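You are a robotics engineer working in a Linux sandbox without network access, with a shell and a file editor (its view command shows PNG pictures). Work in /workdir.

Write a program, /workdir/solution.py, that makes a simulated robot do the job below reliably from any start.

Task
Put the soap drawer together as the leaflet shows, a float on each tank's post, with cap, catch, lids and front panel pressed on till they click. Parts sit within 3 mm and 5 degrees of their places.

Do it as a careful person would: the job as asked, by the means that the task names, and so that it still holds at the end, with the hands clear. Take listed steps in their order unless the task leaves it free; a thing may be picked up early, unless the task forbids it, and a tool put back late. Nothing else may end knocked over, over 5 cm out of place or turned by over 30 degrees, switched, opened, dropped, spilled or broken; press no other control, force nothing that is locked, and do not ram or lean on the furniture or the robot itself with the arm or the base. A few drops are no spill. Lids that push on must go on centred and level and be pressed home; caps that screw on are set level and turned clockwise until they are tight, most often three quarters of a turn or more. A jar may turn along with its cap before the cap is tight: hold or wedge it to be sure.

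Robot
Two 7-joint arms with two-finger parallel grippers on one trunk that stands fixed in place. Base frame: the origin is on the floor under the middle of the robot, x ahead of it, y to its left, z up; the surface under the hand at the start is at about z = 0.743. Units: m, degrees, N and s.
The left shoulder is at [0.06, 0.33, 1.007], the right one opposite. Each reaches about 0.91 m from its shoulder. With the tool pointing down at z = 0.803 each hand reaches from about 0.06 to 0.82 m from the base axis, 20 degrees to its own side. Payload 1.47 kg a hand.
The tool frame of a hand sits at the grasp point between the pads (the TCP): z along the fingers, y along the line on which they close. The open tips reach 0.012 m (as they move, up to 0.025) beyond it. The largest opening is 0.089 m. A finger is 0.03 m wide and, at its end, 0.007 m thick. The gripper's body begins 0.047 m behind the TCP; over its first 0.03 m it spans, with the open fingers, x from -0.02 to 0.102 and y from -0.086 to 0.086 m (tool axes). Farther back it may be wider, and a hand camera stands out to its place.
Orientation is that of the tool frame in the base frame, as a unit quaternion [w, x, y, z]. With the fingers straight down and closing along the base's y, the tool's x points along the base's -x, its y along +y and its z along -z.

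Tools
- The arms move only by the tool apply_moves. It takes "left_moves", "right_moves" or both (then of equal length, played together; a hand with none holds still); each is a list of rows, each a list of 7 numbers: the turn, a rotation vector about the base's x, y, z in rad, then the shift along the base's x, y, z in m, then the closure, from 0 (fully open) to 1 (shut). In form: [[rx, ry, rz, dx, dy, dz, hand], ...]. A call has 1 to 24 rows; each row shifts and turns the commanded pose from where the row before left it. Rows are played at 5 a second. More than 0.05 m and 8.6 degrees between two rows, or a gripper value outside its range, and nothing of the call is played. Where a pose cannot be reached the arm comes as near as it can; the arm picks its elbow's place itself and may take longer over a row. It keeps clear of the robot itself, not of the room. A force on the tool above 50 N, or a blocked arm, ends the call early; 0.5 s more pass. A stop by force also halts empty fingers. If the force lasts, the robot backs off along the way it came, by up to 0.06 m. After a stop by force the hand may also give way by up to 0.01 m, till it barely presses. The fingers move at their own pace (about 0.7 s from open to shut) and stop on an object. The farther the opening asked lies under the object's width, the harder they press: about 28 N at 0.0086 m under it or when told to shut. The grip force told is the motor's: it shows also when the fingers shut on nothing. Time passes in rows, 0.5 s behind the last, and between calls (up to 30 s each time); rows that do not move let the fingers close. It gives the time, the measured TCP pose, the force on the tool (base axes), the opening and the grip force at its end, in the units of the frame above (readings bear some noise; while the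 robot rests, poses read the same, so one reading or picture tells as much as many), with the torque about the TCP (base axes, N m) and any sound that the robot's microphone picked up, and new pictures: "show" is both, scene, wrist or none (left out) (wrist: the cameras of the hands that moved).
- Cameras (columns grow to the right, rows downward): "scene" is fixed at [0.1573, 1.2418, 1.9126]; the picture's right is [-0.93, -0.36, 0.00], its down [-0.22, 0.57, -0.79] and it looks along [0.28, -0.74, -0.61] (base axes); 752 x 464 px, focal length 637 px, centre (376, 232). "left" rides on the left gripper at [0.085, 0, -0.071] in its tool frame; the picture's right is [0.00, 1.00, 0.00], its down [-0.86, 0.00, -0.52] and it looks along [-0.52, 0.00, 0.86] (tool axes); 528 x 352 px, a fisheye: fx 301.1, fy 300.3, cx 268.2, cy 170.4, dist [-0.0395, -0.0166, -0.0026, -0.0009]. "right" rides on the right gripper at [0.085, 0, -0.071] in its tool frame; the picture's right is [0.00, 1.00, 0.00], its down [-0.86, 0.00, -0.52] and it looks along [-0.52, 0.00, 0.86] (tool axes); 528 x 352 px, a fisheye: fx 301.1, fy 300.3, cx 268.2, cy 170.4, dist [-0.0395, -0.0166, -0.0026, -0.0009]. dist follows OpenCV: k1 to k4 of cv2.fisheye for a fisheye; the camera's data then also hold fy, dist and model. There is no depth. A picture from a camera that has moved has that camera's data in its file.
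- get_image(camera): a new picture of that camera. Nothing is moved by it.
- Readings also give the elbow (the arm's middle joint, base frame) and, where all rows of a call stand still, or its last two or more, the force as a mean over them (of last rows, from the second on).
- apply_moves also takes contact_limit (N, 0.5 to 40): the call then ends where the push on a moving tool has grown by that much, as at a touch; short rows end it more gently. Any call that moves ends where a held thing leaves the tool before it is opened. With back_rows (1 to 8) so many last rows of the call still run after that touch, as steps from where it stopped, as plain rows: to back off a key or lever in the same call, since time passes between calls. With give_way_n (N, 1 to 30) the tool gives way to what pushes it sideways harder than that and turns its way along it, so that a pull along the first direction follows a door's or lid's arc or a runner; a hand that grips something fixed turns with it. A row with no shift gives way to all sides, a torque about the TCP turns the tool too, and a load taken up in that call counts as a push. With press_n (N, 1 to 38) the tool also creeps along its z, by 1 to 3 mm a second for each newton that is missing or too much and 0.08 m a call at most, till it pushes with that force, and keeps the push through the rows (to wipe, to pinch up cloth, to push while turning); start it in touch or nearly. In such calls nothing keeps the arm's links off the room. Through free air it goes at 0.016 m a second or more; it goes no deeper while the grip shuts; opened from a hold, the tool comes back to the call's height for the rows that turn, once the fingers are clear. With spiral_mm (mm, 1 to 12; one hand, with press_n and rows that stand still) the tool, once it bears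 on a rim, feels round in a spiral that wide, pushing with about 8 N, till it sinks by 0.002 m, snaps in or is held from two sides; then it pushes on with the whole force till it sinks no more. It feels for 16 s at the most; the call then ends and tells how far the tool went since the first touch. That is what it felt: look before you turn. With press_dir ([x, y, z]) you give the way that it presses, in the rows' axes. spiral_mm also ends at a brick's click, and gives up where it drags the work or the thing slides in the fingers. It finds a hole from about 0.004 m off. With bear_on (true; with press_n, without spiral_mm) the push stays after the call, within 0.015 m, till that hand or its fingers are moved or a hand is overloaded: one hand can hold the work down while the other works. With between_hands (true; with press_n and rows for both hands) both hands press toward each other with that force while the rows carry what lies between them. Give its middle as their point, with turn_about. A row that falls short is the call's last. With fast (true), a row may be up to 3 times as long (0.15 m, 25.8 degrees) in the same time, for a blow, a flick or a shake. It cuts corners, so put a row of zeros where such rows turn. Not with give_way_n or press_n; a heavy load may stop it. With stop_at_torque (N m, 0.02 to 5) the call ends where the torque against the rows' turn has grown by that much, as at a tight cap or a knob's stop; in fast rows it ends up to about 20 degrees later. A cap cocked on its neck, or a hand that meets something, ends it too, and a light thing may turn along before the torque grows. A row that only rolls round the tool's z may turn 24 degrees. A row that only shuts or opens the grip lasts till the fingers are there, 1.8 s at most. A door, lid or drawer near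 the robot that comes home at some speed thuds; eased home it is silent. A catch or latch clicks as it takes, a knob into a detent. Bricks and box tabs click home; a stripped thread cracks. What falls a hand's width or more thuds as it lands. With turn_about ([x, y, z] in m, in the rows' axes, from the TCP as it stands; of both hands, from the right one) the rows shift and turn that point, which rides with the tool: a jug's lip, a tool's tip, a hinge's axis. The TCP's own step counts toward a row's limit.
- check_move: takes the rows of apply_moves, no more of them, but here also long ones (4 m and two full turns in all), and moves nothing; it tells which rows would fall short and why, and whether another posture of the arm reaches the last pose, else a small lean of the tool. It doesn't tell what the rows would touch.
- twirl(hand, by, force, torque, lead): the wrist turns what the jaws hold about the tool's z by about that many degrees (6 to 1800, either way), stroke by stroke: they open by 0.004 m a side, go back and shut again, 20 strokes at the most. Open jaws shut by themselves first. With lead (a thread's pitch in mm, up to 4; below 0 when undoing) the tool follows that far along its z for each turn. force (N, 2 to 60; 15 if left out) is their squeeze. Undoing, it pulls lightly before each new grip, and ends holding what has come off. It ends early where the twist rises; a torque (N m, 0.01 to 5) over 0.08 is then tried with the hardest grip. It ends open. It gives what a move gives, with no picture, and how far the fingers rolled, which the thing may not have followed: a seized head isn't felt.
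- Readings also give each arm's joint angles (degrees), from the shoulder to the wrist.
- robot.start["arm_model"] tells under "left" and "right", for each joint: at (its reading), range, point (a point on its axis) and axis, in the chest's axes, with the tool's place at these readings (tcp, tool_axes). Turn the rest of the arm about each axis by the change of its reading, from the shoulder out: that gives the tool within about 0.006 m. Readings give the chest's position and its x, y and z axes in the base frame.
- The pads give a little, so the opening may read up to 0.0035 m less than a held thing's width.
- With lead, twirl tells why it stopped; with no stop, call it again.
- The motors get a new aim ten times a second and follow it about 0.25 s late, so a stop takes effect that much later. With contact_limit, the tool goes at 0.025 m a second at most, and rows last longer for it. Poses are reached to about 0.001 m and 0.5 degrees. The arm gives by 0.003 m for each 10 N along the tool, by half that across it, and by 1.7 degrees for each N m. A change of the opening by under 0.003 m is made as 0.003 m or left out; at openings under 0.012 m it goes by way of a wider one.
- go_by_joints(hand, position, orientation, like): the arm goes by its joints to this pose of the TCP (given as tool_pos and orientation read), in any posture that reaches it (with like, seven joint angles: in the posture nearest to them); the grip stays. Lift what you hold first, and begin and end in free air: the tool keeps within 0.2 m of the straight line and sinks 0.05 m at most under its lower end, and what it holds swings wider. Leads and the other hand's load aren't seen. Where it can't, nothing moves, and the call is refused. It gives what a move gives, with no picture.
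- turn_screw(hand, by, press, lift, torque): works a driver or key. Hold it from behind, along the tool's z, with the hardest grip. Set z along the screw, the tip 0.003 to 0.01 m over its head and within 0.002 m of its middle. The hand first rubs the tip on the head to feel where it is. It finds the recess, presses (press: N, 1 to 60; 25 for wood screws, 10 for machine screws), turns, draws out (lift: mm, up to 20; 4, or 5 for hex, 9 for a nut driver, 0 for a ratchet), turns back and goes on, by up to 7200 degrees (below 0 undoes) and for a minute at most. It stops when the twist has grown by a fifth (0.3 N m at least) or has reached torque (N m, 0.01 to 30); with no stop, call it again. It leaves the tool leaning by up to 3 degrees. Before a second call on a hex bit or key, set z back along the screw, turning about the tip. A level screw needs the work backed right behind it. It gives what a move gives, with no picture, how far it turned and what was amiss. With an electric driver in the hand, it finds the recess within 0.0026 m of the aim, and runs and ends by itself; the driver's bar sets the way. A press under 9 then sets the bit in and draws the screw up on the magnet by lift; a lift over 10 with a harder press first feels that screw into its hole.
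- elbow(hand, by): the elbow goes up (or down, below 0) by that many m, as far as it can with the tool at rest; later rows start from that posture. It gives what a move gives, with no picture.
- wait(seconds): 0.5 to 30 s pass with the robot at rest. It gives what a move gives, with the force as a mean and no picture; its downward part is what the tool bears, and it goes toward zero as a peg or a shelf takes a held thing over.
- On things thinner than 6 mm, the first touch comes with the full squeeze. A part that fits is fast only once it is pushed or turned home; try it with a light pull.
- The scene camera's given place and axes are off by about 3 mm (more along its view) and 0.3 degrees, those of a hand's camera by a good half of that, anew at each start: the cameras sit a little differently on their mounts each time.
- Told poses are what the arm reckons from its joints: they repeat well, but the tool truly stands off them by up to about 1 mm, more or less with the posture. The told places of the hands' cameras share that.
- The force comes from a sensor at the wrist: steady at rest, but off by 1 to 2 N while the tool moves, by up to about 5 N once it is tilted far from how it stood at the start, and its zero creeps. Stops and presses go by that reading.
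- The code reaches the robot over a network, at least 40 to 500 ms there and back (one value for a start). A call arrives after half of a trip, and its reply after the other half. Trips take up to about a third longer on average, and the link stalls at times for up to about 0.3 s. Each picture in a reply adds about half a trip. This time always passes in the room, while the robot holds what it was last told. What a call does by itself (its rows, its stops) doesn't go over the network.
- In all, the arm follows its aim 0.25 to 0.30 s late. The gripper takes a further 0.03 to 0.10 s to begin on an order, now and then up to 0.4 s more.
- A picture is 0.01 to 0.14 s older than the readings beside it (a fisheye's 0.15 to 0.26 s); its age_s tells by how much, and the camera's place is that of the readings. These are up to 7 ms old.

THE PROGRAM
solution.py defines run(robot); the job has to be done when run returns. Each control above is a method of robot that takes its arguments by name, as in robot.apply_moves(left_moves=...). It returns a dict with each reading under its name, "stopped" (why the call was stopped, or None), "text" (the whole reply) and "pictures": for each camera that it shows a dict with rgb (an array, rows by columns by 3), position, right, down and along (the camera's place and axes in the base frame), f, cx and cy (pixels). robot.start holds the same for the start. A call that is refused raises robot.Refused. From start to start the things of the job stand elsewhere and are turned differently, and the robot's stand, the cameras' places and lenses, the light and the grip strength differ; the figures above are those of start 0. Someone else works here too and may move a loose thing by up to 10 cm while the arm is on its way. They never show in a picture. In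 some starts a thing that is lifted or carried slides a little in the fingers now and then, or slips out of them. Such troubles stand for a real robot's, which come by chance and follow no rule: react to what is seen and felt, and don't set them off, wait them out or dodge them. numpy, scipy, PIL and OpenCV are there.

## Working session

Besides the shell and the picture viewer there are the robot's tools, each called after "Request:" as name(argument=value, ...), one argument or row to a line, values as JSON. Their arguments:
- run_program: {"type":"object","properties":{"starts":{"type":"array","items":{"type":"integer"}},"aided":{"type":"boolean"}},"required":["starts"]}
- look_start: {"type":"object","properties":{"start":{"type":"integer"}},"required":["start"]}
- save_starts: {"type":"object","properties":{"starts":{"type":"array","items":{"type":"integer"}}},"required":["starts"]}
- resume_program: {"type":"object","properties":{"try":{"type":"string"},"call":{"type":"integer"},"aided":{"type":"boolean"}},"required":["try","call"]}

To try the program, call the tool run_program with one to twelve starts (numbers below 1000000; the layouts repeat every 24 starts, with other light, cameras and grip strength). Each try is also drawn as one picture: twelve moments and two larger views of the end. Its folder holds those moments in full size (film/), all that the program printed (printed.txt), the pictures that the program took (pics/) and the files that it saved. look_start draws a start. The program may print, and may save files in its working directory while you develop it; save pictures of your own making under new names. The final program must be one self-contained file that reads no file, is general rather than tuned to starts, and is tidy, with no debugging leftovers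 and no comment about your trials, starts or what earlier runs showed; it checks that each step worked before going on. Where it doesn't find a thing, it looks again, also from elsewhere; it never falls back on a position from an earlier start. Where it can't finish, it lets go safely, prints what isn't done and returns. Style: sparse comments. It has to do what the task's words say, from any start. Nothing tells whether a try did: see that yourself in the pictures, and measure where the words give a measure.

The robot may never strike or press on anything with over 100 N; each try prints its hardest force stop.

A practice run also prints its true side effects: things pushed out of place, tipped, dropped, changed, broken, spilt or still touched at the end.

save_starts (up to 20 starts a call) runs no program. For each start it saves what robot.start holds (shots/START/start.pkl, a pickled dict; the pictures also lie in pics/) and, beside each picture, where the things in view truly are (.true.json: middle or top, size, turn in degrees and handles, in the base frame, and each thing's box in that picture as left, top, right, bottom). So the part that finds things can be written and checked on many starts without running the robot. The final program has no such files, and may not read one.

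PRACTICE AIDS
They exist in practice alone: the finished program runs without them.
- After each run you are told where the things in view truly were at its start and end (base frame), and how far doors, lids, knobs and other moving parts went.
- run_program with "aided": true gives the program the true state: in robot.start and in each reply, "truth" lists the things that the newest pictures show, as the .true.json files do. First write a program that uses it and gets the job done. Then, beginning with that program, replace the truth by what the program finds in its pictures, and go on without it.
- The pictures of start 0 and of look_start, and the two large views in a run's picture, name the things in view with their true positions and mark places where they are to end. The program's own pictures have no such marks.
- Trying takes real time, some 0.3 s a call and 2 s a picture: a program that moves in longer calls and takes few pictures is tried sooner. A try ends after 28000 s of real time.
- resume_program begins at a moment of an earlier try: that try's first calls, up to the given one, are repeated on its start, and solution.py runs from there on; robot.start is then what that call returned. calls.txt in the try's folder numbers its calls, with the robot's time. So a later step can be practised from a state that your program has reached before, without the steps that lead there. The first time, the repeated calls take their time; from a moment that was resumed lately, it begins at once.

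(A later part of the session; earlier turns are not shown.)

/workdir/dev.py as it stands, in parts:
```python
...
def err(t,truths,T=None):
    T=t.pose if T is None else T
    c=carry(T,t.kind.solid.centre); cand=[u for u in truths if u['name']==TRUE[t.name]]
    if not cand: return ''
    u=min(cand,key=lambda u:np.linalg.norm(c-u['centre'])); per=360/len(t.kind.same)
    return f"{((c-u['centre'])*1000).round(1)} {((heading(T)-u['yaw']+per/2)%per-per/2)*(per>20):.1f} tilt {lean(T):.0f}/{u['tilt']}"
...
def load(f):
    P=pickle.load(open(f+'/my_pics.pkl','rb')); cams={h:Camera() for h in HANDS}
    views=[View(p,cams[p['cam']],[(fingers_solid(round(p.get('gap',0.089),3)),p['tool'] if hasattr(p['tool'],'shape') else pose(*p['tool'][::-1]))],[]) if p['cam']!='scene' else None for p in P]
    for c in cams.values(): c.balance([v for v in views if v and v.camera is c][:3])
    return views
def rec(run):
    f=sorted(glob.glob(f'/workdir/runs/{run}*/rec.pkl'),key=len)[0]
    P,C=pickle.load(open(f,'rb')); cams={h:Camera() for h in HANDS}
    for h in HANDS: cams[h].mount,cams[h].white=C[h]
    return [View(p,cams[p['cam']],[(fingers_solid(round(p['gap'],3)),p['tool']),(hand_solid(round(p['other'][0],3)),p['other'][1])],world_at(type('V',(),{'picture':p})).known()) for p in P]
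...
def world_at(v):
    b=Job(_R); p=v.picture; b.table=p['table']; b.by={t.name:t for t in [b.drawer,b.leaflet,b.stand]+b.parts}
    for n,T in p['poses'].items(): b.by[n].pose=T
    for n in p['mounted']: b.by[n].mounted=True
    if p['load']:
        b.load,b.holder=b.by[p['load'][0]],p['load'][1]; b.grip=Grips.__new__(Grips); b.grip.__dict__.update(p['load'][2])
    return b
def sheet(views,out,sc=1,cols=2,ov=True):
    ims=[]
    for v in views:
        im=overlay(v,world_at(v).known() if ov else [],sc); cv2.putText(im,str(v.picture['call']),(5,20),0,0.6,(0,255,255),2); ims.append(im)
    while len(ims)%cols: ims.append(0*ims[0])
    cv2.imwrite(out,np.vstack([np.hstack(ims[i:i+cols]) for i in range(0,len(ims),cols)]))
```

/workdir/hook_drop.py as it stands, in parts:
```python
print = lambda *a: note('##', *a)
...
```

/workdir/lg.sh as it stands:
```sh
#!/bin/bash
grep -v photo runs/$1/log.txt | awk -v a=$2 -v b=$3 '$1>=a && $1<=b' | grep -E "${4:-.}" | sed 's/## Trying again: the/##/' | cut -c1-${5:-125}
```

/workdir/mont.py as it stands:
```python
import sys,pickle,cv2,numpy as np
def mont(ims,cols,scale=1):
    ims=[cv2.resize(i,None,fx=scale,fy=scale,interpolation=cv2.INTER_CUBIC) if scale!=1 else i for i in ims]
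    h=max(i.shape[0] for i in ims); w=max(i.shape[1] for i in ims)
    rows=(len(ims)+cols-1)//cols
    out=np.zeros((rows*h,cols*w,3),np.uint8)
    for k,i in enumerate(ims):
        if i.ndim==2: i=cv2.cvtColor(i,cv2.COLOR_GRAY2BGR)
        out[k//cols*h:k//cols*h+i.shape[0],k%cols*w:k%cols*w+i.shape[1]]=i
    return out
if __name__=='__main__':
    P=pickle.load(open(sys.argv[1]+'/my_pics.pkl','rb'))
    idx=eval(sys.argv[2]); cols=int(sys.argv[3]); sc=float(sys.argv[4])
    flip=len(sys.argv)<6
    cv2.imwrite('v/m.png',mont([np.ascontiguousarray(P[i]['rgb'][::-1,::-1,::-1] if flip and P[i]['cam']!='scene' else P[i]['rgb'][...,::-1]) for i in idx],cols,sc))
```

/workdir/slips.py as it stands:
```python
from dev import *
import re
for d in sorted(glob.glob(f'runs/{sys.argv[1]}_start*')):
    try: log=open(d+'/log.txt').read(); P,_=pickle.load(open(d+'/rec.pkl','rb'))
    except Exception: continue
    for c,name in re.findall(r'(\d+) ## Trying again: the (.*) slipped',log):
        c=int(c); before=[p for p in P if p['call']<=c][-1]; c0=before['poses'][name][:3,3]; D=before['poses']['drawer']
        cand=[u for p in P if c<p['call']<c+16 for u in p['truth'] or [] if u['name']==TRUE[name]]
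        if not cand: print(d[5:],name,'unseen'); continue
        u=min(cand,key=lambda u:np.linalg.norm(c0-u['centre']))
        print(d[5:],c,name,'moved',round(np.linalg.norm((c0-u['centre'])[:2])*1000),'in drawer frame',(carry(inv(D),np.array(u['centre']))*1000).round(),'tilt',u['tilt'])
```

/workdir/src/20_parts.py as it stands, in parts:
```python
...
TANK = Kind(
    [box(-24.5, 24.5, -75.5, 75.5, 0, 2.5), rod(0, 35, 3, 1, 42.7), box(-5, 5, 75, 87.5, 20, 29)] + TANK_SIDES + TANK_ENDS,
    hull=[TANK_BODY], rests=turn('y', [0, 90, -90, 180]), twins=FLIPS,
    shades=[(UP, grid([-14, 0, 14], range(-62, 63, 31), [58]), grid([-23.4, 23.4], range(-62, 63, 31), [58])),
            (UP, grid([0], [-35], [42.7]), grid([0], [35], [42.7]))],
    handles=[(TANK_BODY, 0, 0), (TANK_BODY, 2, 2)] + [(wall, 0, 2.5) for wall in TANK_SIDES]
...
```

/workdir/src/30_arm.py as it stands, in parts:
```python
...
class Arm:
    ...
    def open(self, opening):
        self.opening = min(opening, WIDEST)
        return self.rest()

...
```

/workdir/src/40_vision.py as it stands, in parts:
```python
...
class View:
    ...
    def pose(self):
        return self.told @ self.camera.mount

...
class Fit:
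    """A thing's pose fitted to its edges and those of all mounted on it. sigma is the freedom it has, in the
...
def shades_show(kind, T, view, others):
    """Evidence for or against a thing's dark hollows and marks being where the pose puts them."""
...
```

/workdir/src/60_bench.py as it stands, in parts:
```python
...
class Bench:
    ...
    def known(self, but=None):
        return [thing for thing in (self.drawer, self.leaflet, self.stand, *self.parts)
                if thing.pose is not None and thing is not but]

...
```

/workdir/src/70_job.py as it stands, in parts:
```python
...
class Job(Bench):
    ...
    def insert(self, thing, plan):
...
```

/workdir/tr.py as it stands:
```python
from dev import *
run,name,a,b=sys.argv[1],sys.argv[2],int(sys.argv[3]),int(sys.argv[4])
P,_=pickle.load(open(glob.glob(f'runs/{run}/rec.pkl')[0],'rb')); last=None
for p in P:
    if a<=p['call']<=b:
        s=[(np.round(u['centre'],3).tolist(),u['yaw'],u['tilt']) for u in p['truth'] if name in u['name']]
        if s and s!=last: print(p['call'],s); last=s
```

Request:
run_program(
  starts=[27,28,29,31,34,41,42,44,46,49],
  aided=true,
)

```text
start 27: the program ran to its end; ended at 1522 s after 728 calls; force stops 0; side effects: none; picture: runs/013_start27/film.png
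truly, at the start (base frame, m): soap drawer middle [0.638, 0.035, 0.76], turned -95.0 degrees; blue detergent tank middle [0.591, 0.24, 0.762], turned 89.0 degrees; tank float middle [0.556, 0.39, 0.742], turned 63.0 degrees; pink softener tank middle [0.575, -0.162, 0.762], turned -99.0 degrees; tank float middle [0.518, -0.313, 0.742], turned 74.0 degrees; powder flap middle [0.604, -0.353, 0.767], turned -83.0 degrees; blue tank lid middle [0.669, -0.265, 0.744], turned -96.0 degrees; pink tank lid middle [0.564, 0.321, 0.744], turned -98.0 degrees; siphon cap middle [0.714, -0.165, 0.759], turned 91.0 degrees; release catch middle [0.721, 0.404, 0.743], turned -84.0 degrees; drawer front panel middle [0.771, 0.295, 0.768], turned -101.0 degrees; slotted rest middle [0.602, -0.353, 0.741], turned -83.0 degrees
truly, at the end (base frame, m): soap drawer middle [0.638, 0.035, 0.76], turned -95.0 degrees; blue detergent tank middle [0.64, 0.1, 0.769], turned -95.0 degrees; pink softener tank middle [0.629, -0.029, 0.769], turned -95.0 degrees; powder flap middle [0.63, 0.037, 0.77], turned 85.0 degrees; blue tank lid middle [0.634, 0.1, 0.803], turned -95.0 degrees; pink tank lid middle [0.623, -0.029, 0.803], turned -95.0 degrees; siphon cap middle [0.715, 0.029, 0.766], turned -152.0 degrees; release catch middle [0.727, -0.042, 0.782], turned -94.0 degrees; drawer front panel middle [0.538, 0.043, 0.776], turned -94.0 degrees; slotted rest middle [0.602, -0.354, 0.741], turned -82.0 degrees; trinket dish middle [0.931, -0.533, 0.745], turned -107.0 degrees

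start 28: the program ran to its end; ended at 2055 s after 875 calls; force stops 0; side effects: none; picture: runs/013_start28/film.png
truly, at the start (base frame, m): soap drawer middle [0.609, -0.078, 0.762], turned -92.0 degrees; blue detergent tank middle [0.562, 0.116, 0.764], turned -73.0 degrees; tank float middle [0.622, 0.316, 0.744], turned 82.0 degrees; pink softener tank middle [0.611, -0.261, 0.764], turned -94.0 degrees; tank float middle [0.497, -0.439, 0.744], turned 118.0 degrees; powder flap middle [0.776, -0.427, 0.769], turned -68.0 degrees; blue tank lid middle [0.624, -0.366, 0.746], turned -94.0 degrees; pink tank lid middle [0.598, 0.208, 0.746], turned -85.0 degrees; siphon cap middle [0.739, -0.266, 0.761], turned 88.0 degrees; release catch middle [0.521, 0.341, 0.745], turned 29.0 degrees; drawer front panel middle [0.723, 0.233, 0.77], turned -80.0 degrees
truly, at the end (base frame, m): soap drawer middle [0.608, -0.078, 0.762], turned -92.0 degrees; blue detergent tank middle [0.607, -0.013, 0.771], turned -91.0 degrees; tank float middle [0.627, -0.077, 0.751], turned 2.0 degrees; pink softener tank middle [0.603, -0.142, 0.771], turned -92.0 degrees; powder flap middle [0.6, -0.078, 0.772], turned 88.0 degrees; blue tank lid middle [0.601, -0.013, 0.805], turned 88.0 degrees; pink tank lid middle [0.597, -0.142, 0.805], turned -92.0 degrees; siphon cap middle [0.685, -0.08, 0.768], turned -15.0 degrees; release catch middle [0.702, -0.151, 0.784], turned -92.0 degrees; drawer front panel middle [0.508, -0.075, 0.778], turned -92.0 degrees; slotted rest middle [0.775, -0.427, 0.743], turned -67.0 degrees; pillar candle middle [0.935, 0.478, 0.794], turned -76.0 degrees; trinket dish middle [0.964, -0.601, 0.747], turned -100.0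 degrees

start 29: the program ran to its end; ended at 2083 s after 916 calls; force stops 0; side effects: none; picture: runs/013_start29/film.png
truly, at the start (base frame, m): soap drawer middle [0.639, 0.141, 0.761], turned -94.0 degrees; blue detergent tank middle [0.557, 0.325, 0.763], turned -107.0 degrees; tank float middle [0.563, 0.552, 0.743], turned 125.0 degrees; pink softener tank middle [0.581, -0.049, 0.763], turned -94.0 degrees; tank float middle [0.474, -0.249, 0.743], turned 103.0 degrees; powder flap middle [0.667, -0.257, 0.768], turned -103.0 degrees; blue tank lid middle [0.532, -0.123, 0.745], turned -90.0 degrees; pink tank lid middle [0.617, 0.419, 0.745], turned -88.0 degrees; siphon cap middle [0.672, -0.133, 0.752], turned 80.0 degrees; release catch middle [0.665, 0.476, 0.744], turned -97.0 degrees; drawer front panel middle [0.774, 0.416, 0.769], turned -95.0 degrees; slotted rest middle [0.665, -0.256, 0.742], turned -103.0 degrees
truly, at the end (base frame, m): soap drawer middle [0.641, 0.147, 0.761], turned -95.0 degrees; blue detergent tank middle [0.643, 0.212, 0.77], turned -95.0 degrees; pink softener tank middle [0.632, 0.083, 0.77], turned -95.0 degrees; powder flap middle [0.602, 0.009, 0.738], turned -35.0 degrees; blue tank lid middle [0.637, 0.212, 0.804], turned 85.0 degrees; pink tank lid middle [0.626, 0.083, 0.804], turned 85.0 degrees; siphon cap middle [0.717, 0.141, 0.767], turned 121.0 degrees; release catch middle [0.73, 0.07, 0.783], turned -94.0 degrees; drawer front panel middle [0.541, 0.155, 0.777], turned -94.0 degrees; slotted rest middle [0.665, -0.256, 0.742], turned -104.0 degrees; pillar candle middle [0.992, 0.664, 0.793], turned -79.0 degrees

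start 31: the program ran to its end; ended at 3310 s after 1107 calls; force stops 1, the hardest at 50 N; side effects: none; picture: runs/013_start31/film.png
truly, at the start (base frame, m): soap drawer middle [0.658, -0.009, 0.759], turned 86.0 degrees; blue detergent tank middle [0.651, 0.189, 0.761], turned -84.0 degrees; tank float middle [0.526, 0.37, 0.741], turned -44.0 degrees; pink softener tank middle [0.631, -0.196, 0.761], turned -83.0 degrees; tank float middle [0.634, -0.262, 0.741], turned 103.0 degrees; powder flap middle [0.764, -0.394, 0.766], turned -51.0 degrees; blue tank lid middle [0.749, -0.276, 0.743], turned -82.0 degrees; pink tank lid middle [0.579, 0.269, 0.743], turned -97.0 degrees; siphon cap middle [0.813, -0.198, 0.758], turned 82.0 degrees; release catch middle [0.713, 0.395, 0.742], turned 26.0 degrees; drawer front panel middle [0.775, 0.353, 0.767], turned -87.0 degrees
truly, at the end (base frame, m): soap drawer middle [0.447, 0.113, 0.758], turned 66.0 degrees; blue detergent tank middle [0.422, 0.052, 0.767], turned 66.0 degrees; pink softener tank middle [0.475, 0.172, 0.767], turned 66.0 degrees; powder flap middle [0.453, 0.11, 0.768], turned -114.0 degrees; blue tank lid middle [0.427, 0.05, 0.801], turned -114.0 degrees; pink tank lid middle [0.48, 0.169, 0.801], turned -115.0 degrees; siphon cap middle [0.376, 0.145, 0.763], turned 167.0 degrees; release catch middle [0.388, 0.216, 0.778], turned 66.0 degrees; drawer front panel middle [0.538, 0.073, 0.775], turned 66.0 degrees; slotted rest middle [0.763, -0.395, 0.74], turned -51.0 degrees; pillar candle middle [0.962, 0.595, 0.792], turned -72.0 degrees

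start 34: the program ran to its end; ended at 3506 s after 1299 calls; force stops 0; side effects: none; picture: runs/013_start34/film.png
truly, at the start (base frame, m): soap drawer middle [0.591, 0.143, 0.775], turned 1.0 degrees; blue detergent tank middle [0.555, 0.311, 0.777], turned -84.0 degrees; tank float middle [0.536, 0.509, 0.757], turned 115.0 degrees; pink softener tank middle [0.511, -0.067, 0.777], turned -117.0 degrees; tank float middle [0.587, -0.273, 0.757], turned 59.0 degrees; powder flap middle [0.723, -0.212, 0.782], turned -82.0 degrees; blue tank lid middle [0.531, -0.194, 0.759], turned -89.0 degrees; pink tank lid middle [0.512, 0.41, 0.759], turned -84.0 degrees; siphon cap middle [0.706, -0.108, 0.774], turned 86.0 degrees; release catch middle [0.65, 0.413, 0.758], turned -112.0 degrees; drawer front panel middle [0.723, 0.374, 0.783], turned -93.0 degrees
truly, at the end (base frame, m): soap drawer middle [0.592, 0.146, 0.775], turned -1.0 degrees; blue detergent tank middle [0.526, 0.144, 0.784], turned -1.0 degrees; tank float middle [0.526, 0.241, 0.769], turned -2.0 degrees; pink softener tank middle [0.657, 0.142, 0.784], turned -1.0 degrees; powder flap middle [0.591, 0.138, 0.785], turned -1.0 degrees; blue tank lid middle [0.526, 0.138, 0.818], turned -1.0 degrees; pink tank lid middle [0.657, 0.136, 0.818], turned -1.0 degrees; siphon cap middle [0.594, 0.223, 0.781], turned -81.0 degrees; release catch middle [0.664, 0.24, 0.797], turned -2.0 degrees; drawer front panel middle [0.589, 0.046, 0.791], turned -1.0 degrees; pillar candle middle [0.947, 0.646, 0.807], turned -78.0 degrees; trinket dish middle [0.939, -0.434, 0.76], turned -102.0 degrees; slotted rest middle [0.722, -0.212, 0.756], turned -82.0 degrees

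start 41: the program ran to its end; ended at 1511 s after 730 calls; force stops 0; side effects: none; picture: runs/013_start41/film.png
truly, at the start (base frame, m): soap drawer middle [0.617, 0.014, 0.764], turned -88.0 degrees; blue detergent tank middle [0.52, 0.222, 0.766], turned -95.0 degrees; tank float middle [0.495, 0.407, 0.746], turned -141.0 degrees; pink softener tank middle [0.495, -0.148, 0.766], turned -85.0 degrees; tank float middle [0.531, -0.326, 0.746], turned 154.0 degrees; powder flap middle [0.748, -0.359, 0.771], turned -102.0 degrees; blue tank lid middle [0.516, -0.248, 0.748], turned -96.0 degrees; pink tank lid middle [0.585, 0.316, 0.748], turned -89.0 degrees; siphon cap middle [0.741, -0.17, 0.763], turned 105.0 degrees; release catch middle [0.662, 0.385, 0.747], turned 131.0 degrees; drawer front panel middle [0.759, 0.312, 0.772], turned -97.0 degrees
truly, at the end (base frame, m): soap drawer middle [0.618, 0.013, 0.764], turned -88.0 degrees; blue detergent tank middle [0.612, 0.079, 0.773], turned -88.0 degrees; pink softener tank middle [0.616, -0.052, 0.773], turned -88.0 degrees; powder flap middle [0.61, 0.013, 0.774], turned 92.0 degrees; blue tank lid middle [0.606, 0.078, 0.807], turned -88.0 degrees; pink tank lid middle [0.61, -0.052, 0.807], turned 92.0 degrees; siphon cap middle [0.695, 0.016, 0.77], turned -94.0 degrees; release catch middle [0.715, -0.053, 0.786], turned -88.0 degrees; drawer front panel middle [0.518, 0.01, 0.78], turned -88.0 degrees; slotted rest middle [0.747, -0.358, 0.745], turned -102.0 degrees; pillar candle middle [0.943, 0.572, 0.796], turned -77.0 degrees

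start 42: the program ran to its end; ended at 2890 s after 1017 calls; force stops 0; side effects: none; picture: runs/013_start42/film.png
truly, at the start (base frame, m): soap drawer middle [0.65, 0.043, 0.762], turned -87.0 degrees; blue detergent tank middle [0.504, 0.223, 0.764], turned -97.0 degrees; tank float middle [0.464, 0.361, 0.744], turned 101.0 degrees; pink softener tank middle [0.639, -0.15, 0.764], turned -72.0 degrees; tank float middle [0.627, -0.335, 0.744], turned -48.0 degrees; powder flap middle [0.822, -0.262, 0.769], turned -121.0 degrees; blue tank lid middle [0.648, -0.238, 0.746], turned -87.0 degrees; pink tank lid middle [0.608, 0.317, 0.746], turned -89.0 degrees; siphon cap middle [0.787, -0.151, 0.753], turned -93.0 degrees; release catch middle [0.653, 0.397, 0.745], turned -35.0 degrees; drawer front panel middle [0.736, 0.375, 0.77], turned -84.0 degrees
truly, at the end (base frame, m): soap drawer middle [0.627, 0.059, 0.762], turned -96.0 degrees; blue detergent tank middle [0.63, 0.125, 0.771], turned -96.0 degrees; pink softener tank middle [0.618, -0.005, 0.771], turned -96.0 degrees; powder flap middle [0.62, 0.059, 0.772], turned 84.0 degrees; blue tank lid middle [0.625, 0.125, 0.805], turned 84.0 degrees; pink tank lid middle [0.612, -0.004, 0.805], turned -95.0 degrees; siphon cap middle [0.704, 0.051, 0.768], turned 124.0 degrees; release catch middle [0.715, -0.02, 0.784], turned -96.0 degrees; drawer front panel middle [0.528, 0.069, 0.778], turned -96.0 degrees; pillar candle middle [0.96, 0.602, 0.794], turned -75.0 degrees

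start 44: the program ran to its end; ended at 2182 s after 784 calls; force stops 0; side effects: none; picture: runs/013_start44/film.png
truly, at the start (base frame, m): soap drawer middle [0.639, 0.002, 0.758], turned 95.0 degrees; blue detergent tank middle [0.639, 0.206, 0.76], turned -77.0 degrees; tank float middle [0.503, 0.257, 0.74], turned 102.0 degrees; pink softener tank middle [0.557, -0.162, 0.76], turned -84.0 degrees; tank float middle [0.631, -0.366, 0.74], turned 10.0 degrees; powder flap middle [0.702, -0.388, 0.765], turned -93.0 degrees; blue tank lid middle [0.591, -0.248, 0.742], turned -94.0 degrees; pink tank lid middle [0.642, 0.307, 0.742], turned -86.0 degrees; siphon cap middle [0.769, -0.198, 0.749], turned -116.0 degrees; release catch middle [0.671, 0.409, 0.741], turned 140.0 degrees; drawer front panel middle [0.79, 0.254, 0.766], turned -80.0 degrees
truly, at the end (base frame, m): soap drawer middle [0.636, 0.014, 0.758], turned 92.0 degrees; blue detergent tank middle [0.64, -0.051, 0.767], turned 92.0 degrees; tank float middle [0.619, 0.022, 0.752], turned -159.0 degrees; pink softener tank middle [0.636, 0.079, 0.767], turned 92.0 degrees; powder flap middle [0.644, 0.014, 0.768], turned -88.0 degrees; blue tank lid middle [0.646, -0.05, 0.801], turned 92.0 degrees; pink tank lid middle [0.642, 0.079, 0.801], turned 92.0 degrees; siphon cap middle [0.559, 0.012, 0.764], turned -58.0 degrees; release catch middle [0.538, 0.081, 0.78], turned 91.0 degrees; drawer front panel middle [0.735, 0.018, 0.774], turned 92.0 degrees; slotted rest middle [0.701, -0.388, 0.739], turned -93.0 degrees

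start 46: the program ran to its end; ended at 1477 s after 669 calls; force stops 0; side effects: none; picture: runs/013_start46/film.png
truly, at the start (base frame, m): soap drawer middle [0.604, 0.045, 0.761], turned -66.0 degrees; blue detergent tank middle [0.593, 0.214, 0.763], turned -88.0 degrees; tank float middle [0.442, 0.345, 0.743], turned 53.0 degrees; pink softener tank middle [0.571, -0.142, 0.763], turned -90.0 degrees; tank float middle [0.604, -0.359, 0.743], turned 109.0 degrees; powder flap middle [0.68, -0.382, 0.768], turned -105.0 degrees; blue tank lid middle [0.539, -0.268, 0.745], turned -104.0 degrees; pink tank lid middle [0.598, 0.316, 0.745], turned -107.0 degrees; siphon cap middle [0.686, -0.212, 0.753], turned 167.0 degrees; release catch middle [0.589, 0.411, 0.744], turned -41.0 degrees; drawer front panel middle [0.729, 0.318, 0.769], turned -102.0 degrees
truly, at the end (base frame, m): soap drawer middle [0.605, 0.046, 0.761], turned -66.0 degrees; blue detergent tank middle [0.577, 0.104, 0.77], turned -66.0 degrees; pink softener tank middle [0.629, -0.015, 0.77], turned -66.0 degrees; powder flap middle [0.598, 0.042, 0.771], turned 114.0 degrees; blue tank lid middle [0.572, 0.102, 0.804], turned -66.0 degrees; pink tank lid middle [0.623, -0.018, 0.804], turned 114.0 degrees; siphon cap middle [0.676, 0.077, 0.767], turned -133.0 degrees; release catch middle [0.721, 0.02, 0.783], turned -66.0 degrees; drawer front panel middle [0.514, 0.006, 0.777], turned -66.0 degrees; slotted rest middle [0.678, -0.381, 0.742], turned -103.0 degrees; pillar candle middle [0.941, 0.575, 0.794], turned -76.0 degrees

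start 49: the program ran to its end; ended at 3661 s after 1429 calls; force stops 0; side effects: none; picture: runs/013_start49/film.png
truly, at the start (base frame, m): soap drawer middle [0.644, 0.003, 0.764], turned -90.0 degrees; blue detergent tank middle [0.587, 0.177, 0.766], turned -92.0 degrees; tank float middle [0.715, 0.314, 0.746], turned 82.0 degrees; pink softener tank middle [0.55, -0.186, 0.766], turned -93.0 degrees; tank float middle [0.483, -0.388, 0.746], turned -120.0 degrees; powder flap middle [0.647, -0.418, 0.771], turned -107.0 degrees; blue tank lid middle [0.509, -0.286, 0.748], turned -99.0 degrees; pink tank lid middle [0.582, 0.261, 0.748], turned -97.0 degrees; siphon cap middle [0.744, -0.206, 0.755], turned -35.0 degrees; release catch middle [0.65, 0.326, 0.747], turned -95.0 degrees; drawer front panel middle [0.771, 0.262, 0.772], turned -94.0 degrees; slotted rest middle [0.645, -0.417, 0.745], turned -107.0 degrees
truly, at the end (base frame, m): soap drawer middle [0.618, 0.012, 0.764], turned -92.0 degrees; blue detergent tank middle [0.617, 0.077, 0.773], turned -92.0 degrees; pink softener tank middle [0.26, -0.046, 0.761], turned 4.0 degrees; tank float middle [0.443, -0.003, 0.746], turned -55.0 degrees; powder flap middle [0.61, 0.013, 0.774], turned -92.0 degrees; blue tank lid middle [0.611, 0.077, 0.807], turned 88.0 degrees; pink tank lid middle [0.303, -0.02, 0.756], turned 22.0 degrees; siphon cap middle [0.694, 0.009, 0.77], turned -176.0 degrees; release catch middle [0.563, -0.049, 0.757], turned -158.0 degrees; drawer front panel middle [0.518, 0.017, 0.78], turned -92.0 degrees; slotted rest middle [0.645, -0.417, 0.745], turned -107.0 degrees; trinket dish middle [0.953, -0.56, 0.749], turned -106.0 degrees
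```

```bash
cd /workdir && python3 drops.py 013 2; grep -n 'passed its limit\|blocked\|CRASH' runs/013*/log.txt | cut -c1-120; for r in 31 42 49 44; do echo $r; python3 tr.py 013_start$r 'soap drawer' 0 2000 | awk 'NR==1{print;next}{print}' | sed 's/[][(),]//g' | awk '{d=($2-x)^2+($3-y)^2; if (d>0.00003) printf "%s:(%s %s %s) ",$1,$2,$3,$5; x=$2;y=$3}'; echo; done
```

```text
013_start27
 451 float of the  [187, -11, 11] t90 pphp (+9 ok)
013_start28
 36 siphon cap [49, 189, 14] t75 pSp
 312 blue tank [-163, -40, 27] t4 pMpSp
 456 float of the  [17, 27, 12] t180 pdddddddddd FAILED (+6 ok)
013_start29
 154 powder flap [138, -26, 2] t88 dsdsdsdds FAILED
 419 float of the  [-57, 45, 17] t0 dXdXddwdXddXdd FAILED
 629 float of the  [157, -23, 12] t3 pmpp (+7 ok)
013_start31
 206 powder flap [-132, -109, -2] t88 dpmdpmdpp
 488 float of the  [-12, 22, 11] t179 ddddddddd FAILED
 688 float of the  [61, 49, 21] t91 ddddddddd FAILED (+5 ok)
013_start34
 197 powder flap [1, 6, 24] t114 dddpp
 464 float of the  [-60, 94, 18] t90 ddddddddd FAILED
 669 float of the  [63, 55, 22] t90 NNNNNNNN FAILED (+7 ok)
013_start41
 296 pink tank [172, -35, 21] t90 pPp (+9 ok)
013_start42
 199 powder flap [-1, -47, 6] t88 dddp
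 455 float of the  [-64, 39, 22] t90 dddXdddddd FAILED
 654 float of the  [73, 48, 21] t90 dsddddddd FAILED (+6 ok)
013_start44
 381 float of the  [24, 12, 18] t90 pdddddddddd FAILED (+6 ok)
013_start46
 267 blue tank [-129, 12, 29] t3 pPp (+7 ok)
013_start49
 120 release catch [76, -43, 16] t90 dddddddd FAILED
 480 pink tank [55, -1, 70] t24 pGpSpHpHpHpHpHpHpH FAILED
 1020 pink lid [-5, -239, 7] t0 pPdpPddpPdpP CRASH or: matmul: Input operand 0 does not have enough dimensions (has 0, gufunc core with signature (n?,k),(k,m?)->(n?,m?) requires 1)| FAILED (+6 ok)
runs/013_start31/log.txt:114:241    > the force on the tool passed its limit at 50 N (the readings 
runs/013_start49/log.txt:750:1354 CRASH thing.off_seat(thing.pose)|                 ~~~~~~~~~~~~~~^^^^^^^^^^^^|  File "s
31
2:(0.658 -0.009 86.0) 309:(0.482 0.109 85.0) 322:(0.449 0.111 66.0) 
42
2:(0.65 0.043 -87.0) 753:(0.638 0.044 -90.0) 829:(0.628 0.051 -94.0) 902:(0.627 0.059 -96.0) 
49
2:(0.644 0.003 -90.0) 450:(0.634 0.004 -89.0) 545:(0.623 0.006 -91.0) 631:(0.618 0.011 -93.0) 
44
2:(0.639 0.002 95.0) 367:(0.636 0.015 92.0) 
```

```bash
cd /workdir && python3 slips.py 2>&1 | cut -c1-170 | tail -40; grep -h CRASH runs/013_start49/log.txt | cut -c1-600; ./lg.sh 013_start31 206 325 'PLAN|##|drag|tips|>|gap|drawer' 110 | head -50
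```

```text
Traceback (most recent call last):
  File "/workdir/slips.py", line 3, in <module>
    for d in sorted(glob.glob(f'runs/{sys.argv[1]}_start*')):
                                      ~~~~~~~~^^^
IndexError: list index out of range
1354 CRASH thing.off_seat(thing.pose)|                 ~~~~~~~~~~~~~~^^^^^^^^^^^^|  File "solution.py", line 325, in off_seat|    way = carry(T, self.kind.centre) - carry(self.seat, self.kind.centre)|                                             ^^^^^^^^^|  File "solution.py", line 321, in seat|    return self.base.pose @ self.place|           ~~~~~~~~~~~~~~~^~~~~~~~~~~~|ValueError: matmul: Input operand 0 does not have enough dimensions (has 0, gufunc core with signature (n?,k),(k,m?)->(n?,m?) requires 1)|
206 ## Trying again: DROP powder flap.
217 drawer 0.97 1533 [0 0.2 0] 0.04 [0.1 0.1]
217 drag [-12.0 -20.8 0]
224 tips 0.36 [-0.3 -0.1 -0.5]
232 drawer 0.97 64 [1.0 0.5 -0.1] 0.03 [0.2 0.1]
232 PLAN powder flap 13.93 right table air tilts 2 False w 60.00
241    > the force on the tool passed its limit at 50 N (the readings 
241 gap 40.10 60.00 [-1.4 -0.1 6.1]
243 ## fingers missed the powder flap.
249 drawer 0.87 30 [-1.3 0.5 0] 0.35 [0.4 0.2]
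249 drag [8.0 -13.9 0]
256 tips 0.36 [0.6 0.1 -0.9]
264 drawer 0.97 75 [-0.2 -1.8 -0.3] 1.15 [0.2 0.1]
264 PLAN powder flap 13.04 right table air tilts 2 False w 60.00
273 gap 0.00 60.00 [0.3 -2.2 7.3]
275 ## fingers missed the powder flap.
281 drawer 0.90 280 [0.8 -1.1 0.2] 0.12 [0.1 0.4]
281 drag [4.0 -6.9 0]
287 tips 0.36 [1.2 0 -0.7]
296 drawer 0.90 298 [-0.6 -0.9 0.1] 0.29 [0.1 0.4]
296 PLAN powder flap 13.21 right table air tilts 2 False w 60.00
306 gap 60.40 60.00 [0.2 -0.1 -0.1]
317 gap 3.20 2.60 [0.8 -0.5 0.2]
320 PLAN powder flap 3.59 left seat air tilts 49 8 w 2.60
```

```bash
cd /workdir && python3 slips.py '0[01]*' 2>&1 | cut -c1-170 | tail -32; cat > /tmp/s.py <<'E'
import sys; sys.path.insert(0,'/workdir')
from dev import *
V=[v for v in rec('013_start31') if 232<v.picture['call']<236 or 296<v.picture['call']<=322]
print([v.picture['call'] for v in V]); sheet(V[:2]+V[-1:],'v/a.png',1,3)
import re
for n,name,k,t in pickle.load(open('runs/013_start31/trace.pkl','rb')):
    if 306<=n<=309:
        h=[x for x in k if x.endswith('_moves')][0]; print(n,h,len(k[h]),np.round(k[h][:3],3)[:,:6].tolist(),re.findall(r'right_(?:tool_pos|force): [^\n]*',t))
E
python3 /tmp/s.py; python3 tr.py 013_start31 'soap drawer' 230 330
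```

```text
009_start0 132 blue tank moved 2 in drawer frame [-154.  133.   25.] tilt 0
009_start0 156 blue tank moved 7 in drawer frame [-156.  134.   25.] tilt 0
009_start0 180 blue tank moved 2 in drawer frame [-153.  138.   25.] tilt 0
010_start11 206 float of the pink tank moved 117 in drawer frame [253. -86.  14.] tilt 180
010_start11 344 pink lid moved 121 in drawer frame [-161.   -7.    8.] tilt 0
010_start9 85 powder flap moved 91 in drawer frame [-235.  423.   -1.] tilt 88
011_start1 194 float of the blue tank moved 5 in drawer frame [-307.   73.    5.] tilt 0
011_start1 311 front panel moved 50 in drawer frame [-210.  138.    8.] tilt 90
011_start15 34 siphon cap moved 134 in drawer frame [135.  89.  14.] tilt 80
011_start19 205 blue lid moved 4 in drawer frame [272. 128.   8.] tilt 0
011_start8 60 release catch moved 298 in drawer frame [-107.   59.    8.] tilt 180
011_start9 118 blue tank moved 74 in drawer frame [  14. -177.   27.] tilt 2
012_start28 449 float of the blue tank moved 179 in drawer frame [-238.  -85.   10.] tilt 90
012_start29 286 pink tank moved 4 in drawer frame [202. -50.  26.] tilt 0
012_start31 67 siphon cap moved 16 in drawer frame [-20.  72.  31.] tilt 9
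012_start31 513 float of the blue tank moved 4 in drawer frame [-19. 198.   5.] tilt 0
012_start31 553 float of the blue tank moved 38 in drawer frame [-16. 236.   6.] tilt 0
012_start31 656 float of the pink tank moved 52 in drawer frame [ -0. 187.   6.] tilt 0
012_start31 1094 pink lid moved 0 in drawer frame [-222.  242.    8.] tilt 0
012_start37 972 blue lid moved 69 in drawer frame [ -22. -142.   29.] tilt 153
013_start28 58 siphon cap moved 12 in drawer frame [ 83. 197.  14.] tilt 75
013_start28 348 blue tank moved 16 in drawer frame [-192. -113.   25.] tilt 0
013_start31 1062 front panel moved 6 in drawer frame [ 357. -207.   27.] tilt 0
013_start42 972 front panel moved 67 in drawer frame [-267.   43.   32.] tilt 0
013_start44 108 release catch moved 40 in drawer frame [363. -63.  10.] tilt 90
013_start44 328 pink tank moved 24 in drawer frame [-138.  118.   26.] tilt 0
013_start46 460 float of the pink tank moved 122 in drawer frame [ 329. -281.    5.] tilt 0
013_start46 623 front panel moved 1 in drawer frame [-199.  226.   33.] tilt 0
013_start49 627 pink tank moved 237 in drawer frame [  75. -247.   20.] tilt 90
[235, 300, 309, 312, 322]
306 right_moves 1 [[0.0, 0.0, 0.0, 0.0, 0.0, 0.0]] ['right_tool_pos: [0.7278, -0.158, 0.7546]', 'right_force: [0.2, -0.1, -0.1]']
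307 right_moves 2 [[0.0, -0.0, -0.0, 0.0, 0.0, 0.008], [0.0, -0.0, -0.0, 0.0, 0.0, 0.008]] ['right_tool_pos: [0.7278, -0.1582, 0.7697]', 'right_force: [-0.4, 0.4, -2.1]']
308 right_moves 12 [[-0.0, -0.0, 0.0, 0.0, 0.0, 0.037], [-0.0, -0.0, 0.0, 0.0, 0.0, 0.037], [0.082, 0.03, 0.042, -0.018, 0.014, 0.016]] ['right_tool_pos: [0.5512, -0.0182, 0.927]', 'right_force: [0.6, -0.4, -1.9]']
309 right_moves 1 [[0.0, 0.0, 0.0, 0.0, 0.0, 0.0]] ['right_tool_pos: [0.5512, -0.0183, 0.927]', 'right_force: [0.7, -0.4, -1.6]']
232 [([0.658, -0.009, 0.759], 86.0, 0)]
246 [([0.659, -0.009, 0.759], 87.0, 0)]
261 [([0.657, -0.011, 0.759], 86.0, 0)]
278 [([0.657, -0.01, 0.759], 86.0, 0)]
293 [([0.657, -0.011, 0.759], 85.0, 0)]
309 [([0.482, 0.109, 0.846], 85.0, 74)]
322 [([0.449, 0.111, 0.758], 66.0, 1)]
```

View /workdir/v/a.png

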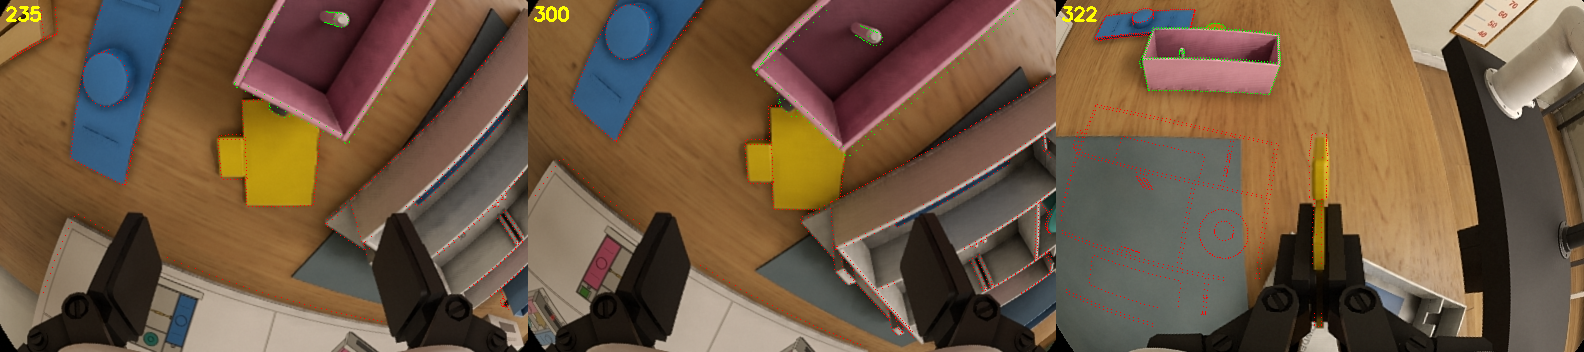

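```bash
cd /workdir && ./lg.sh 013_start29 154 240 'PLAN|##|drag|tips|>|gap|behind' 110 | head -14; python3 tr.py 013_start29 'powder flap' 150 330 | head; ./lg.sh 013_start49 627 690 'PLAN|##|load|gap|behind' 110 | head -12;  cat > /tmp/s.py <<'E'
import sys; sys.path.insert(0,'/workdir')
from dev import *
V=[v for v in rec('013_start29') if 165<v.picture['call']<190][:3]+[v for v in rec('013_start49') if 640<v.picture['call']<670][-5:-2]
sheet(V,'v/a.png',1,3)
E
python3 /tmp/s.py
```

```text
154 ## Trying again: DROP powder flap.
165 drag [32.0 0 0]
170 behind powder flap 0.88 97 2.17 0.98
174 tips 0.07 [0.8 0.7 1.9]
183 ## powder flap is not where it was seen.
194 drag [32.0 0 0]
199 behind powder flap 0.88 97 2.00 0.84
203 tips 0.07 [0.4 -1.1 2.6]
212 ## powder flap is not where it was seen.
223 drag [32.0 0 0]
228 behind powder flap 0.92 97 1.30 0.66
232 tips 0.07 [0.7 -1.0 2.7]
157 [([0.604, 0.011, 0.739], -35.0, 88)]
179 [([0.605, 0.011, 0.739], -35.0, 88)]
268 [([0.601, 0.008, 0.738], -34.0, 90)]
288 [([0.602, 0.008, 0.738], -34.0, 90)]
627 ## pink tank slipped out of the fingers.
652 PLAN pink tank 5.50 left seat air tilts 8 0 w 58.00
655 behind pink tank 0.87 167 0.68 0.11
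661 gap 59.50 58.00 [0.7 0.3 -0.3]
664 load 1 0.04 -51 0.24 -33 83 [0.4 1.2] SLID [-0.2 0 0 0 0.1 0] [3.6 0.3 -5.1 0.1 -23.2 0.4]
667 load 2 0.08 -113 0.32 -55 178 [0.3 0.3] SLID [-0.3 0 -0.1 0 -0.1 0] [-0.8 0.5 -8.2 0.3 -6.3 0.3]
669 ## pink tank does not sit in the hand as it should.
669 PLAN pink tank 5.57 left seat air tilts 48 8 w 58.00
671 load 1 0.04 -54 0.08 -48 84 [0.4 1.4]  [0 0 -0.1 0 0.2 0] [-3.3 0 1.4 0.1 1.3 0]
674 load 2 0.06 -115 0.43 -30 176 [0.4 0.2] SLID [-0.5 0.1 -0.1 0 0.6 0.1] [-8.4 0 -12.2 0 -0.7 0.7]
676 ## pink tank does not sit in the hand as it should.
676 PLAN pink tank 5.45 left seat air tilts 49 0 w 58.00
```

View /workdir/v/a.png

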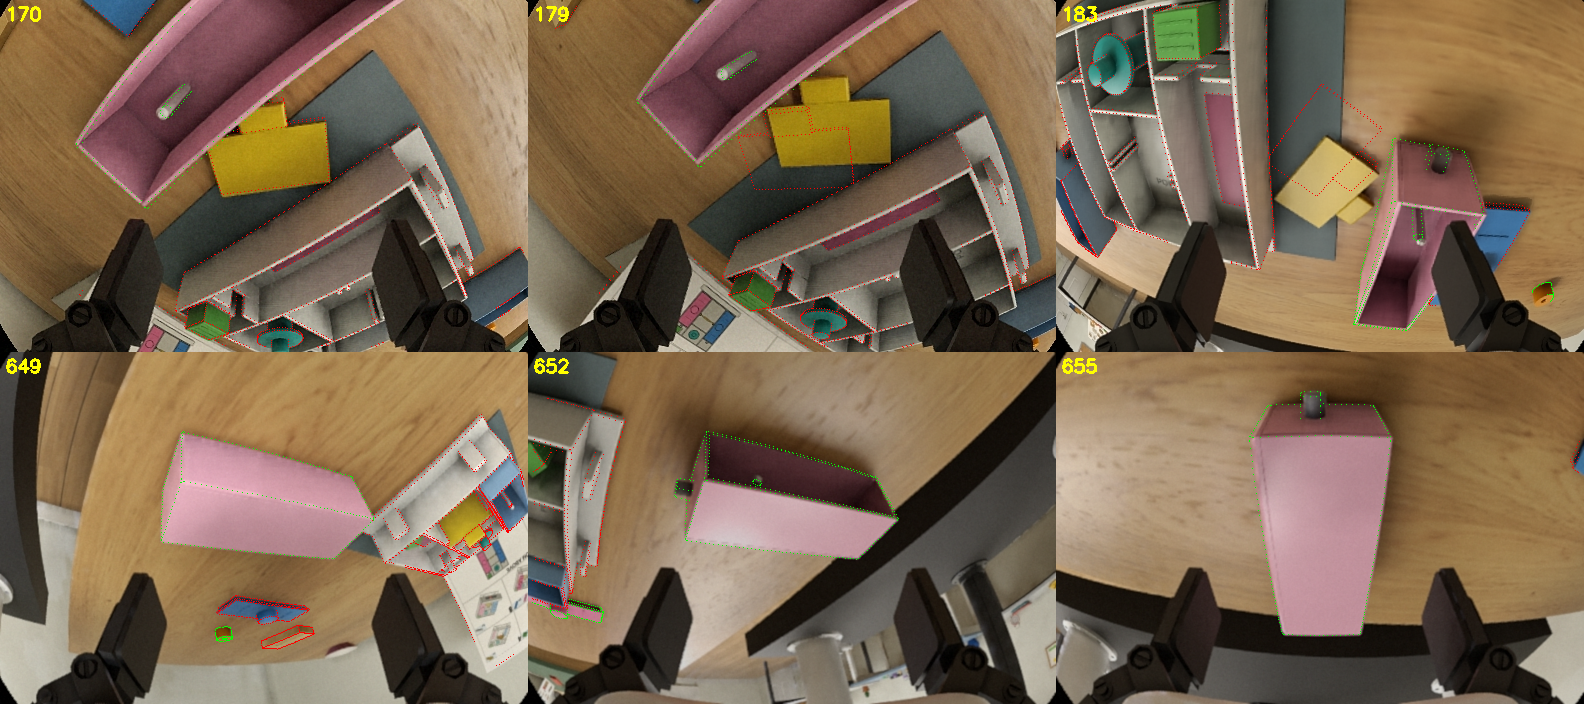

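```bash
cd /workdir && python3 tr.py 013_start49 'pink soft' 470 680; ./lg.sh 013_start49 480 630 'PLAN|##|sink|spiral|gap|TRUTH|>' 100 | head -24; ./lg.sh 013_start41 296 400 'PLAN|##|sink|spiral|confirm|TRUTH' 100 | head -12;  ./lg.sh 013_start46 267 340 'PLAN|##|sink|spiral|confirm|TRUTH' 100 | head -10; cat > /tmp/s.py <<'E'
import sys; sys.path.insert(0,'/workdir')
from dev import *
V=[v for v in rec('013_start49') if v.picture['call'] in (664,667)]
print((V[0].picture['load'][2]['tools']).round(3))
sheet(V,'v/a.png',1,2)
E
python3 /tmp/s.py
```

```text
483 [([0.633, -0.051, 0.811], -79.0, 24)]
515 [([0.63, -0.062, 0.854], -89.0, 1)]
530 [([0.631, -0.061, 0.854], -90.0, 0)]
545 [([0.626, -0.06, 0.853], -91.0, 1)]
561 [([0.357, 0.001, 0.816], 45.0, 1)]
568 [([0.357, 0.001, 0.766], 46.0, 0)]
584 [([0.619, -0.057, 0.854], -90.0, 0)]
600 [([0.617, -0.058, 0.853], -90.0, 0)]
615 [([0.617, -0.059, 0.853], -89.0, 1)]
631 [([0.373, -0.058, 0.761], 98.0, 90)]
664 [([0.563, 0.008, 0.933], -93.0, 35)]
671 [([0.564, 0.012, 0.929], -91.0, 39)]
674 [([0.563, 0.012, 0.929], -91.0, 39)]
678 [([0.553, 0.011, 0.932], -93.0, 35)]
480 ## Trying again: DROP pink tank.
503 PLAN pink tank 1.25 right seat  tilts 24 0 w 49.00
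512 gap 48.60 49.00 [0.4 0.2 0]
519 TRUTH rel [-0.5 -0.4 0.5] drawer [-0.8 1.5 0.4] yaw 0 tilt 1
524 sink [0.4 0.2 26.6] [0.5 0.9 -0.4]
525 spiral [-4.0 0.4 26.5] [1.8 -5.9 8.2]
527 sink [-4.7 1.5 26.4] [0.9 0.5 -0.2]
534 TRUTH rel [0.4 0.6 0.7] drawer [-1.3 0.9 0.5] yaw 1 tilt 0
539 sink [0.5 0.4 26.2] [0.5 0.6 -0.3]
540 spiral [-5.0 1.0 26.5] [1.6 -3.3 8.5]
542 sink [-6.0 1.5 26.6] [2.7 -0.2 -0.7]
549 TRUTH rel [1.1 -0.4 1.1] drawer [-1.5 1.2 0.6] yaw 0 tilt 1
554 sink [-0.2 0.2 26.7] [0.6 0.2 0.1]
555 spiral [-1.1 1.7 26.2] [-1.9 -5.8 9.4]
557 sink [-1.4 1.8 26.2] [0.3 0.2 0]
566 ## pink tank did not go in.
571 PLAN pink tank 0.26 right seat  tilts 0 0 w 49.00
580 gap 48.60 49.00 [0.4 -0.4 3.1]
589 TRUTH rel [-1.0 1.0 0.2] drawer [-1.4 0.3 1.1] yaw 0 tilt 0
594 sink [0 0.7 26.1] [0.2 0.5 -0.5]
595 spiral [1.7 0.6 26.1] [1.8 6.4 5.4]
597 sink [0.8 -1.6 26.1] [0.6 0.8 -0.3]
604 TRUTH rel [-0.9 0.4 0.3] drawer [-0.6 0.9 1.1] yaw -1 tilt 0
609 sink [-0.2 0 25.8] [0.6 1.7 -0.2]
296 ## Trying again: DROP pink tank.
317 PLAN pink tank 5.71 right seat air tilts 7 0 w 58.00
345 TRUTH rel [13.3 0.7 -0.5] drawer [-0.5 0.1 -0.2] yaw 0 tilt 180
350 sink [0.6 0.3 9.4] [-0.4 0.2 -0.1]
354 confirm 0.72 120 [1.7 0.5 2.6] 177.92 2.25
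357 confirm 0.72 261 [0.6 0.6 3.8] 179.19 0.04
359 confirm 0.93 385 [0.4 -0.4 7.3] 178.29 6.13
359 ## pink tank is not in its place.
372 PLAN pink tank 4.78 left seat air tilts 28 15 w 49.00
267 ## Trying again: DROP blue tank.
278 PLAN blue tank 0.26 left seat  tilts 0 0 w 49.00
292 TRUTH rel [-3.0 -0.3 -1.3] drawer [-0.4 -0.6 0.7] yaw 0 tilt 2
297 sink [0.4 0.8 38.0] [0.3 0.4 0.4]
298 spiral [4.4 1.8 19.9] [0.1 0.1 -0.7]
300 sink [4.4 1.5 19.6] [-0.4 0.7 1.8]
304 confirm 0.48 111 [0.3 0.4 0.1] 0.27 92.78
307 confirm 0.47 242 [1.0 0.6 1.6] 1.02 82.62
311 confirm 0.51 376 [0.3 1.5 1.3] 1.27 176.22
311 ## blue tank is not in its place.
[[ 0.136  0.     0.991 -0.005]
 [ 0.991  0.    -0.136  0.018]
 [ 0.     1.     0.     0.029]
 [ 0.     0.     0.     1.   ]]
```

View /workdir/v/a.png

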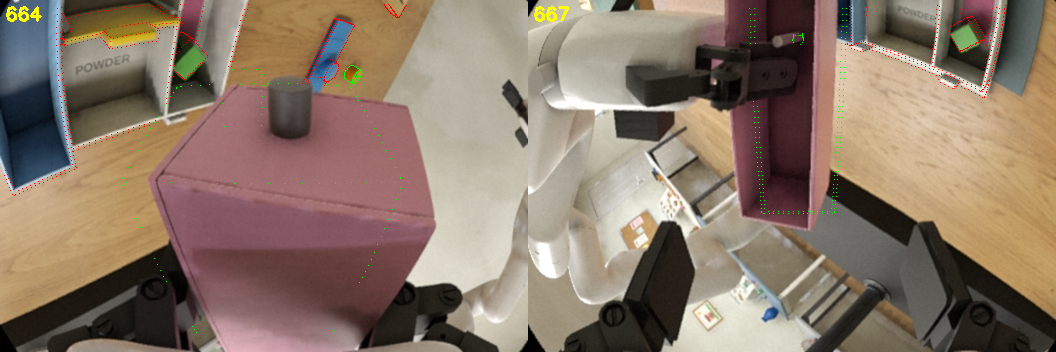

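```bash
cd /workdir && cat > /tmp/s.py <<'E'
import sys; sys.path.insert(0,'/workdir')
from dev import *
V=[v for v in rec('013_start41') if 296<v.picture['call']<=322]
print([v.picture['call'] for v in V]); b=world_at(V[-1]); t=b.by['pink tank']; print(t.pose.round(2),err(t,V[-1].picture['truth']))
for tw in TANK.twins:
    T=t.pose@tw
    print([f"{Fit(t,T,[v],b.known()).merit:.0f}{shades_show(TANK,T,v,b.known(t)):+.0f}" for v in V])
sheet(V[-3:],'v/a.png',1,3)
E
python3 /tmp/s.py;  ./lg.sh 013_start41 317 346 'PLAN|##|load|behind|gap' 100
```

```text
[299, 301, 303, 307, 309, 311, 314, 317, 319]
[[-0.   -0.89 -0.45  0.6 ]
 [-0.   -0.45  0.89 -0.19]
 [-1.    0.   -0.    0.76]
 [ 0.    0.    0.    1.  ]] [-11.1  -5.3   0.2] 103.5 tilt 90/90
['0+0', '67+0', '142-17', '72+0', '28+0', '98+9', '59+0', '95-24', '68+0']
['0+0', '68+0', '144-14', '75+0', '38+0', '92-3', '55+0', '106-33', '64+0']
['0+0', '106-2', '91+0', '65+0', '72-24', '73+0', '108-9', '88+0', '64+0']
['0+0', '106-2', '89+0', '55+0', '66-22', '72+0', '100-18', '75+0', '68+0']
317 PLAN pink tank 5.71 right seat air tilts 7 0 w 58.00
319 behind pink tank 0.98 136 0.27 0.10
325 gap 57.90 58.00 [1.1 -0.3 0]
328 load 1 0.76 20 0.82 30 73 [0.1 0.3] SLID [0.1 0.4 0.4 0 -0.7 0.2] [0.1 0.9 2.5 0.2 1.2 -0.2]
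331 load 2 0.76 43 0.74 43 226 [0.1 0.2]  [0.1 -0.2 -2.4 0.7 -0.8 0] [0.1 0 -2.9 0.1 -1.0 0.2]
337 gap 48.90 49.00 [-0.5 0.1 -0.3]
345 load 1 0.95 10 0.95 4 113 [0.1 0.3]  [0.1 0.7 0.4 -0.2 -0.4 -0.1] [0.0 0.6 0.7 -0.3 -0.3 0]
```

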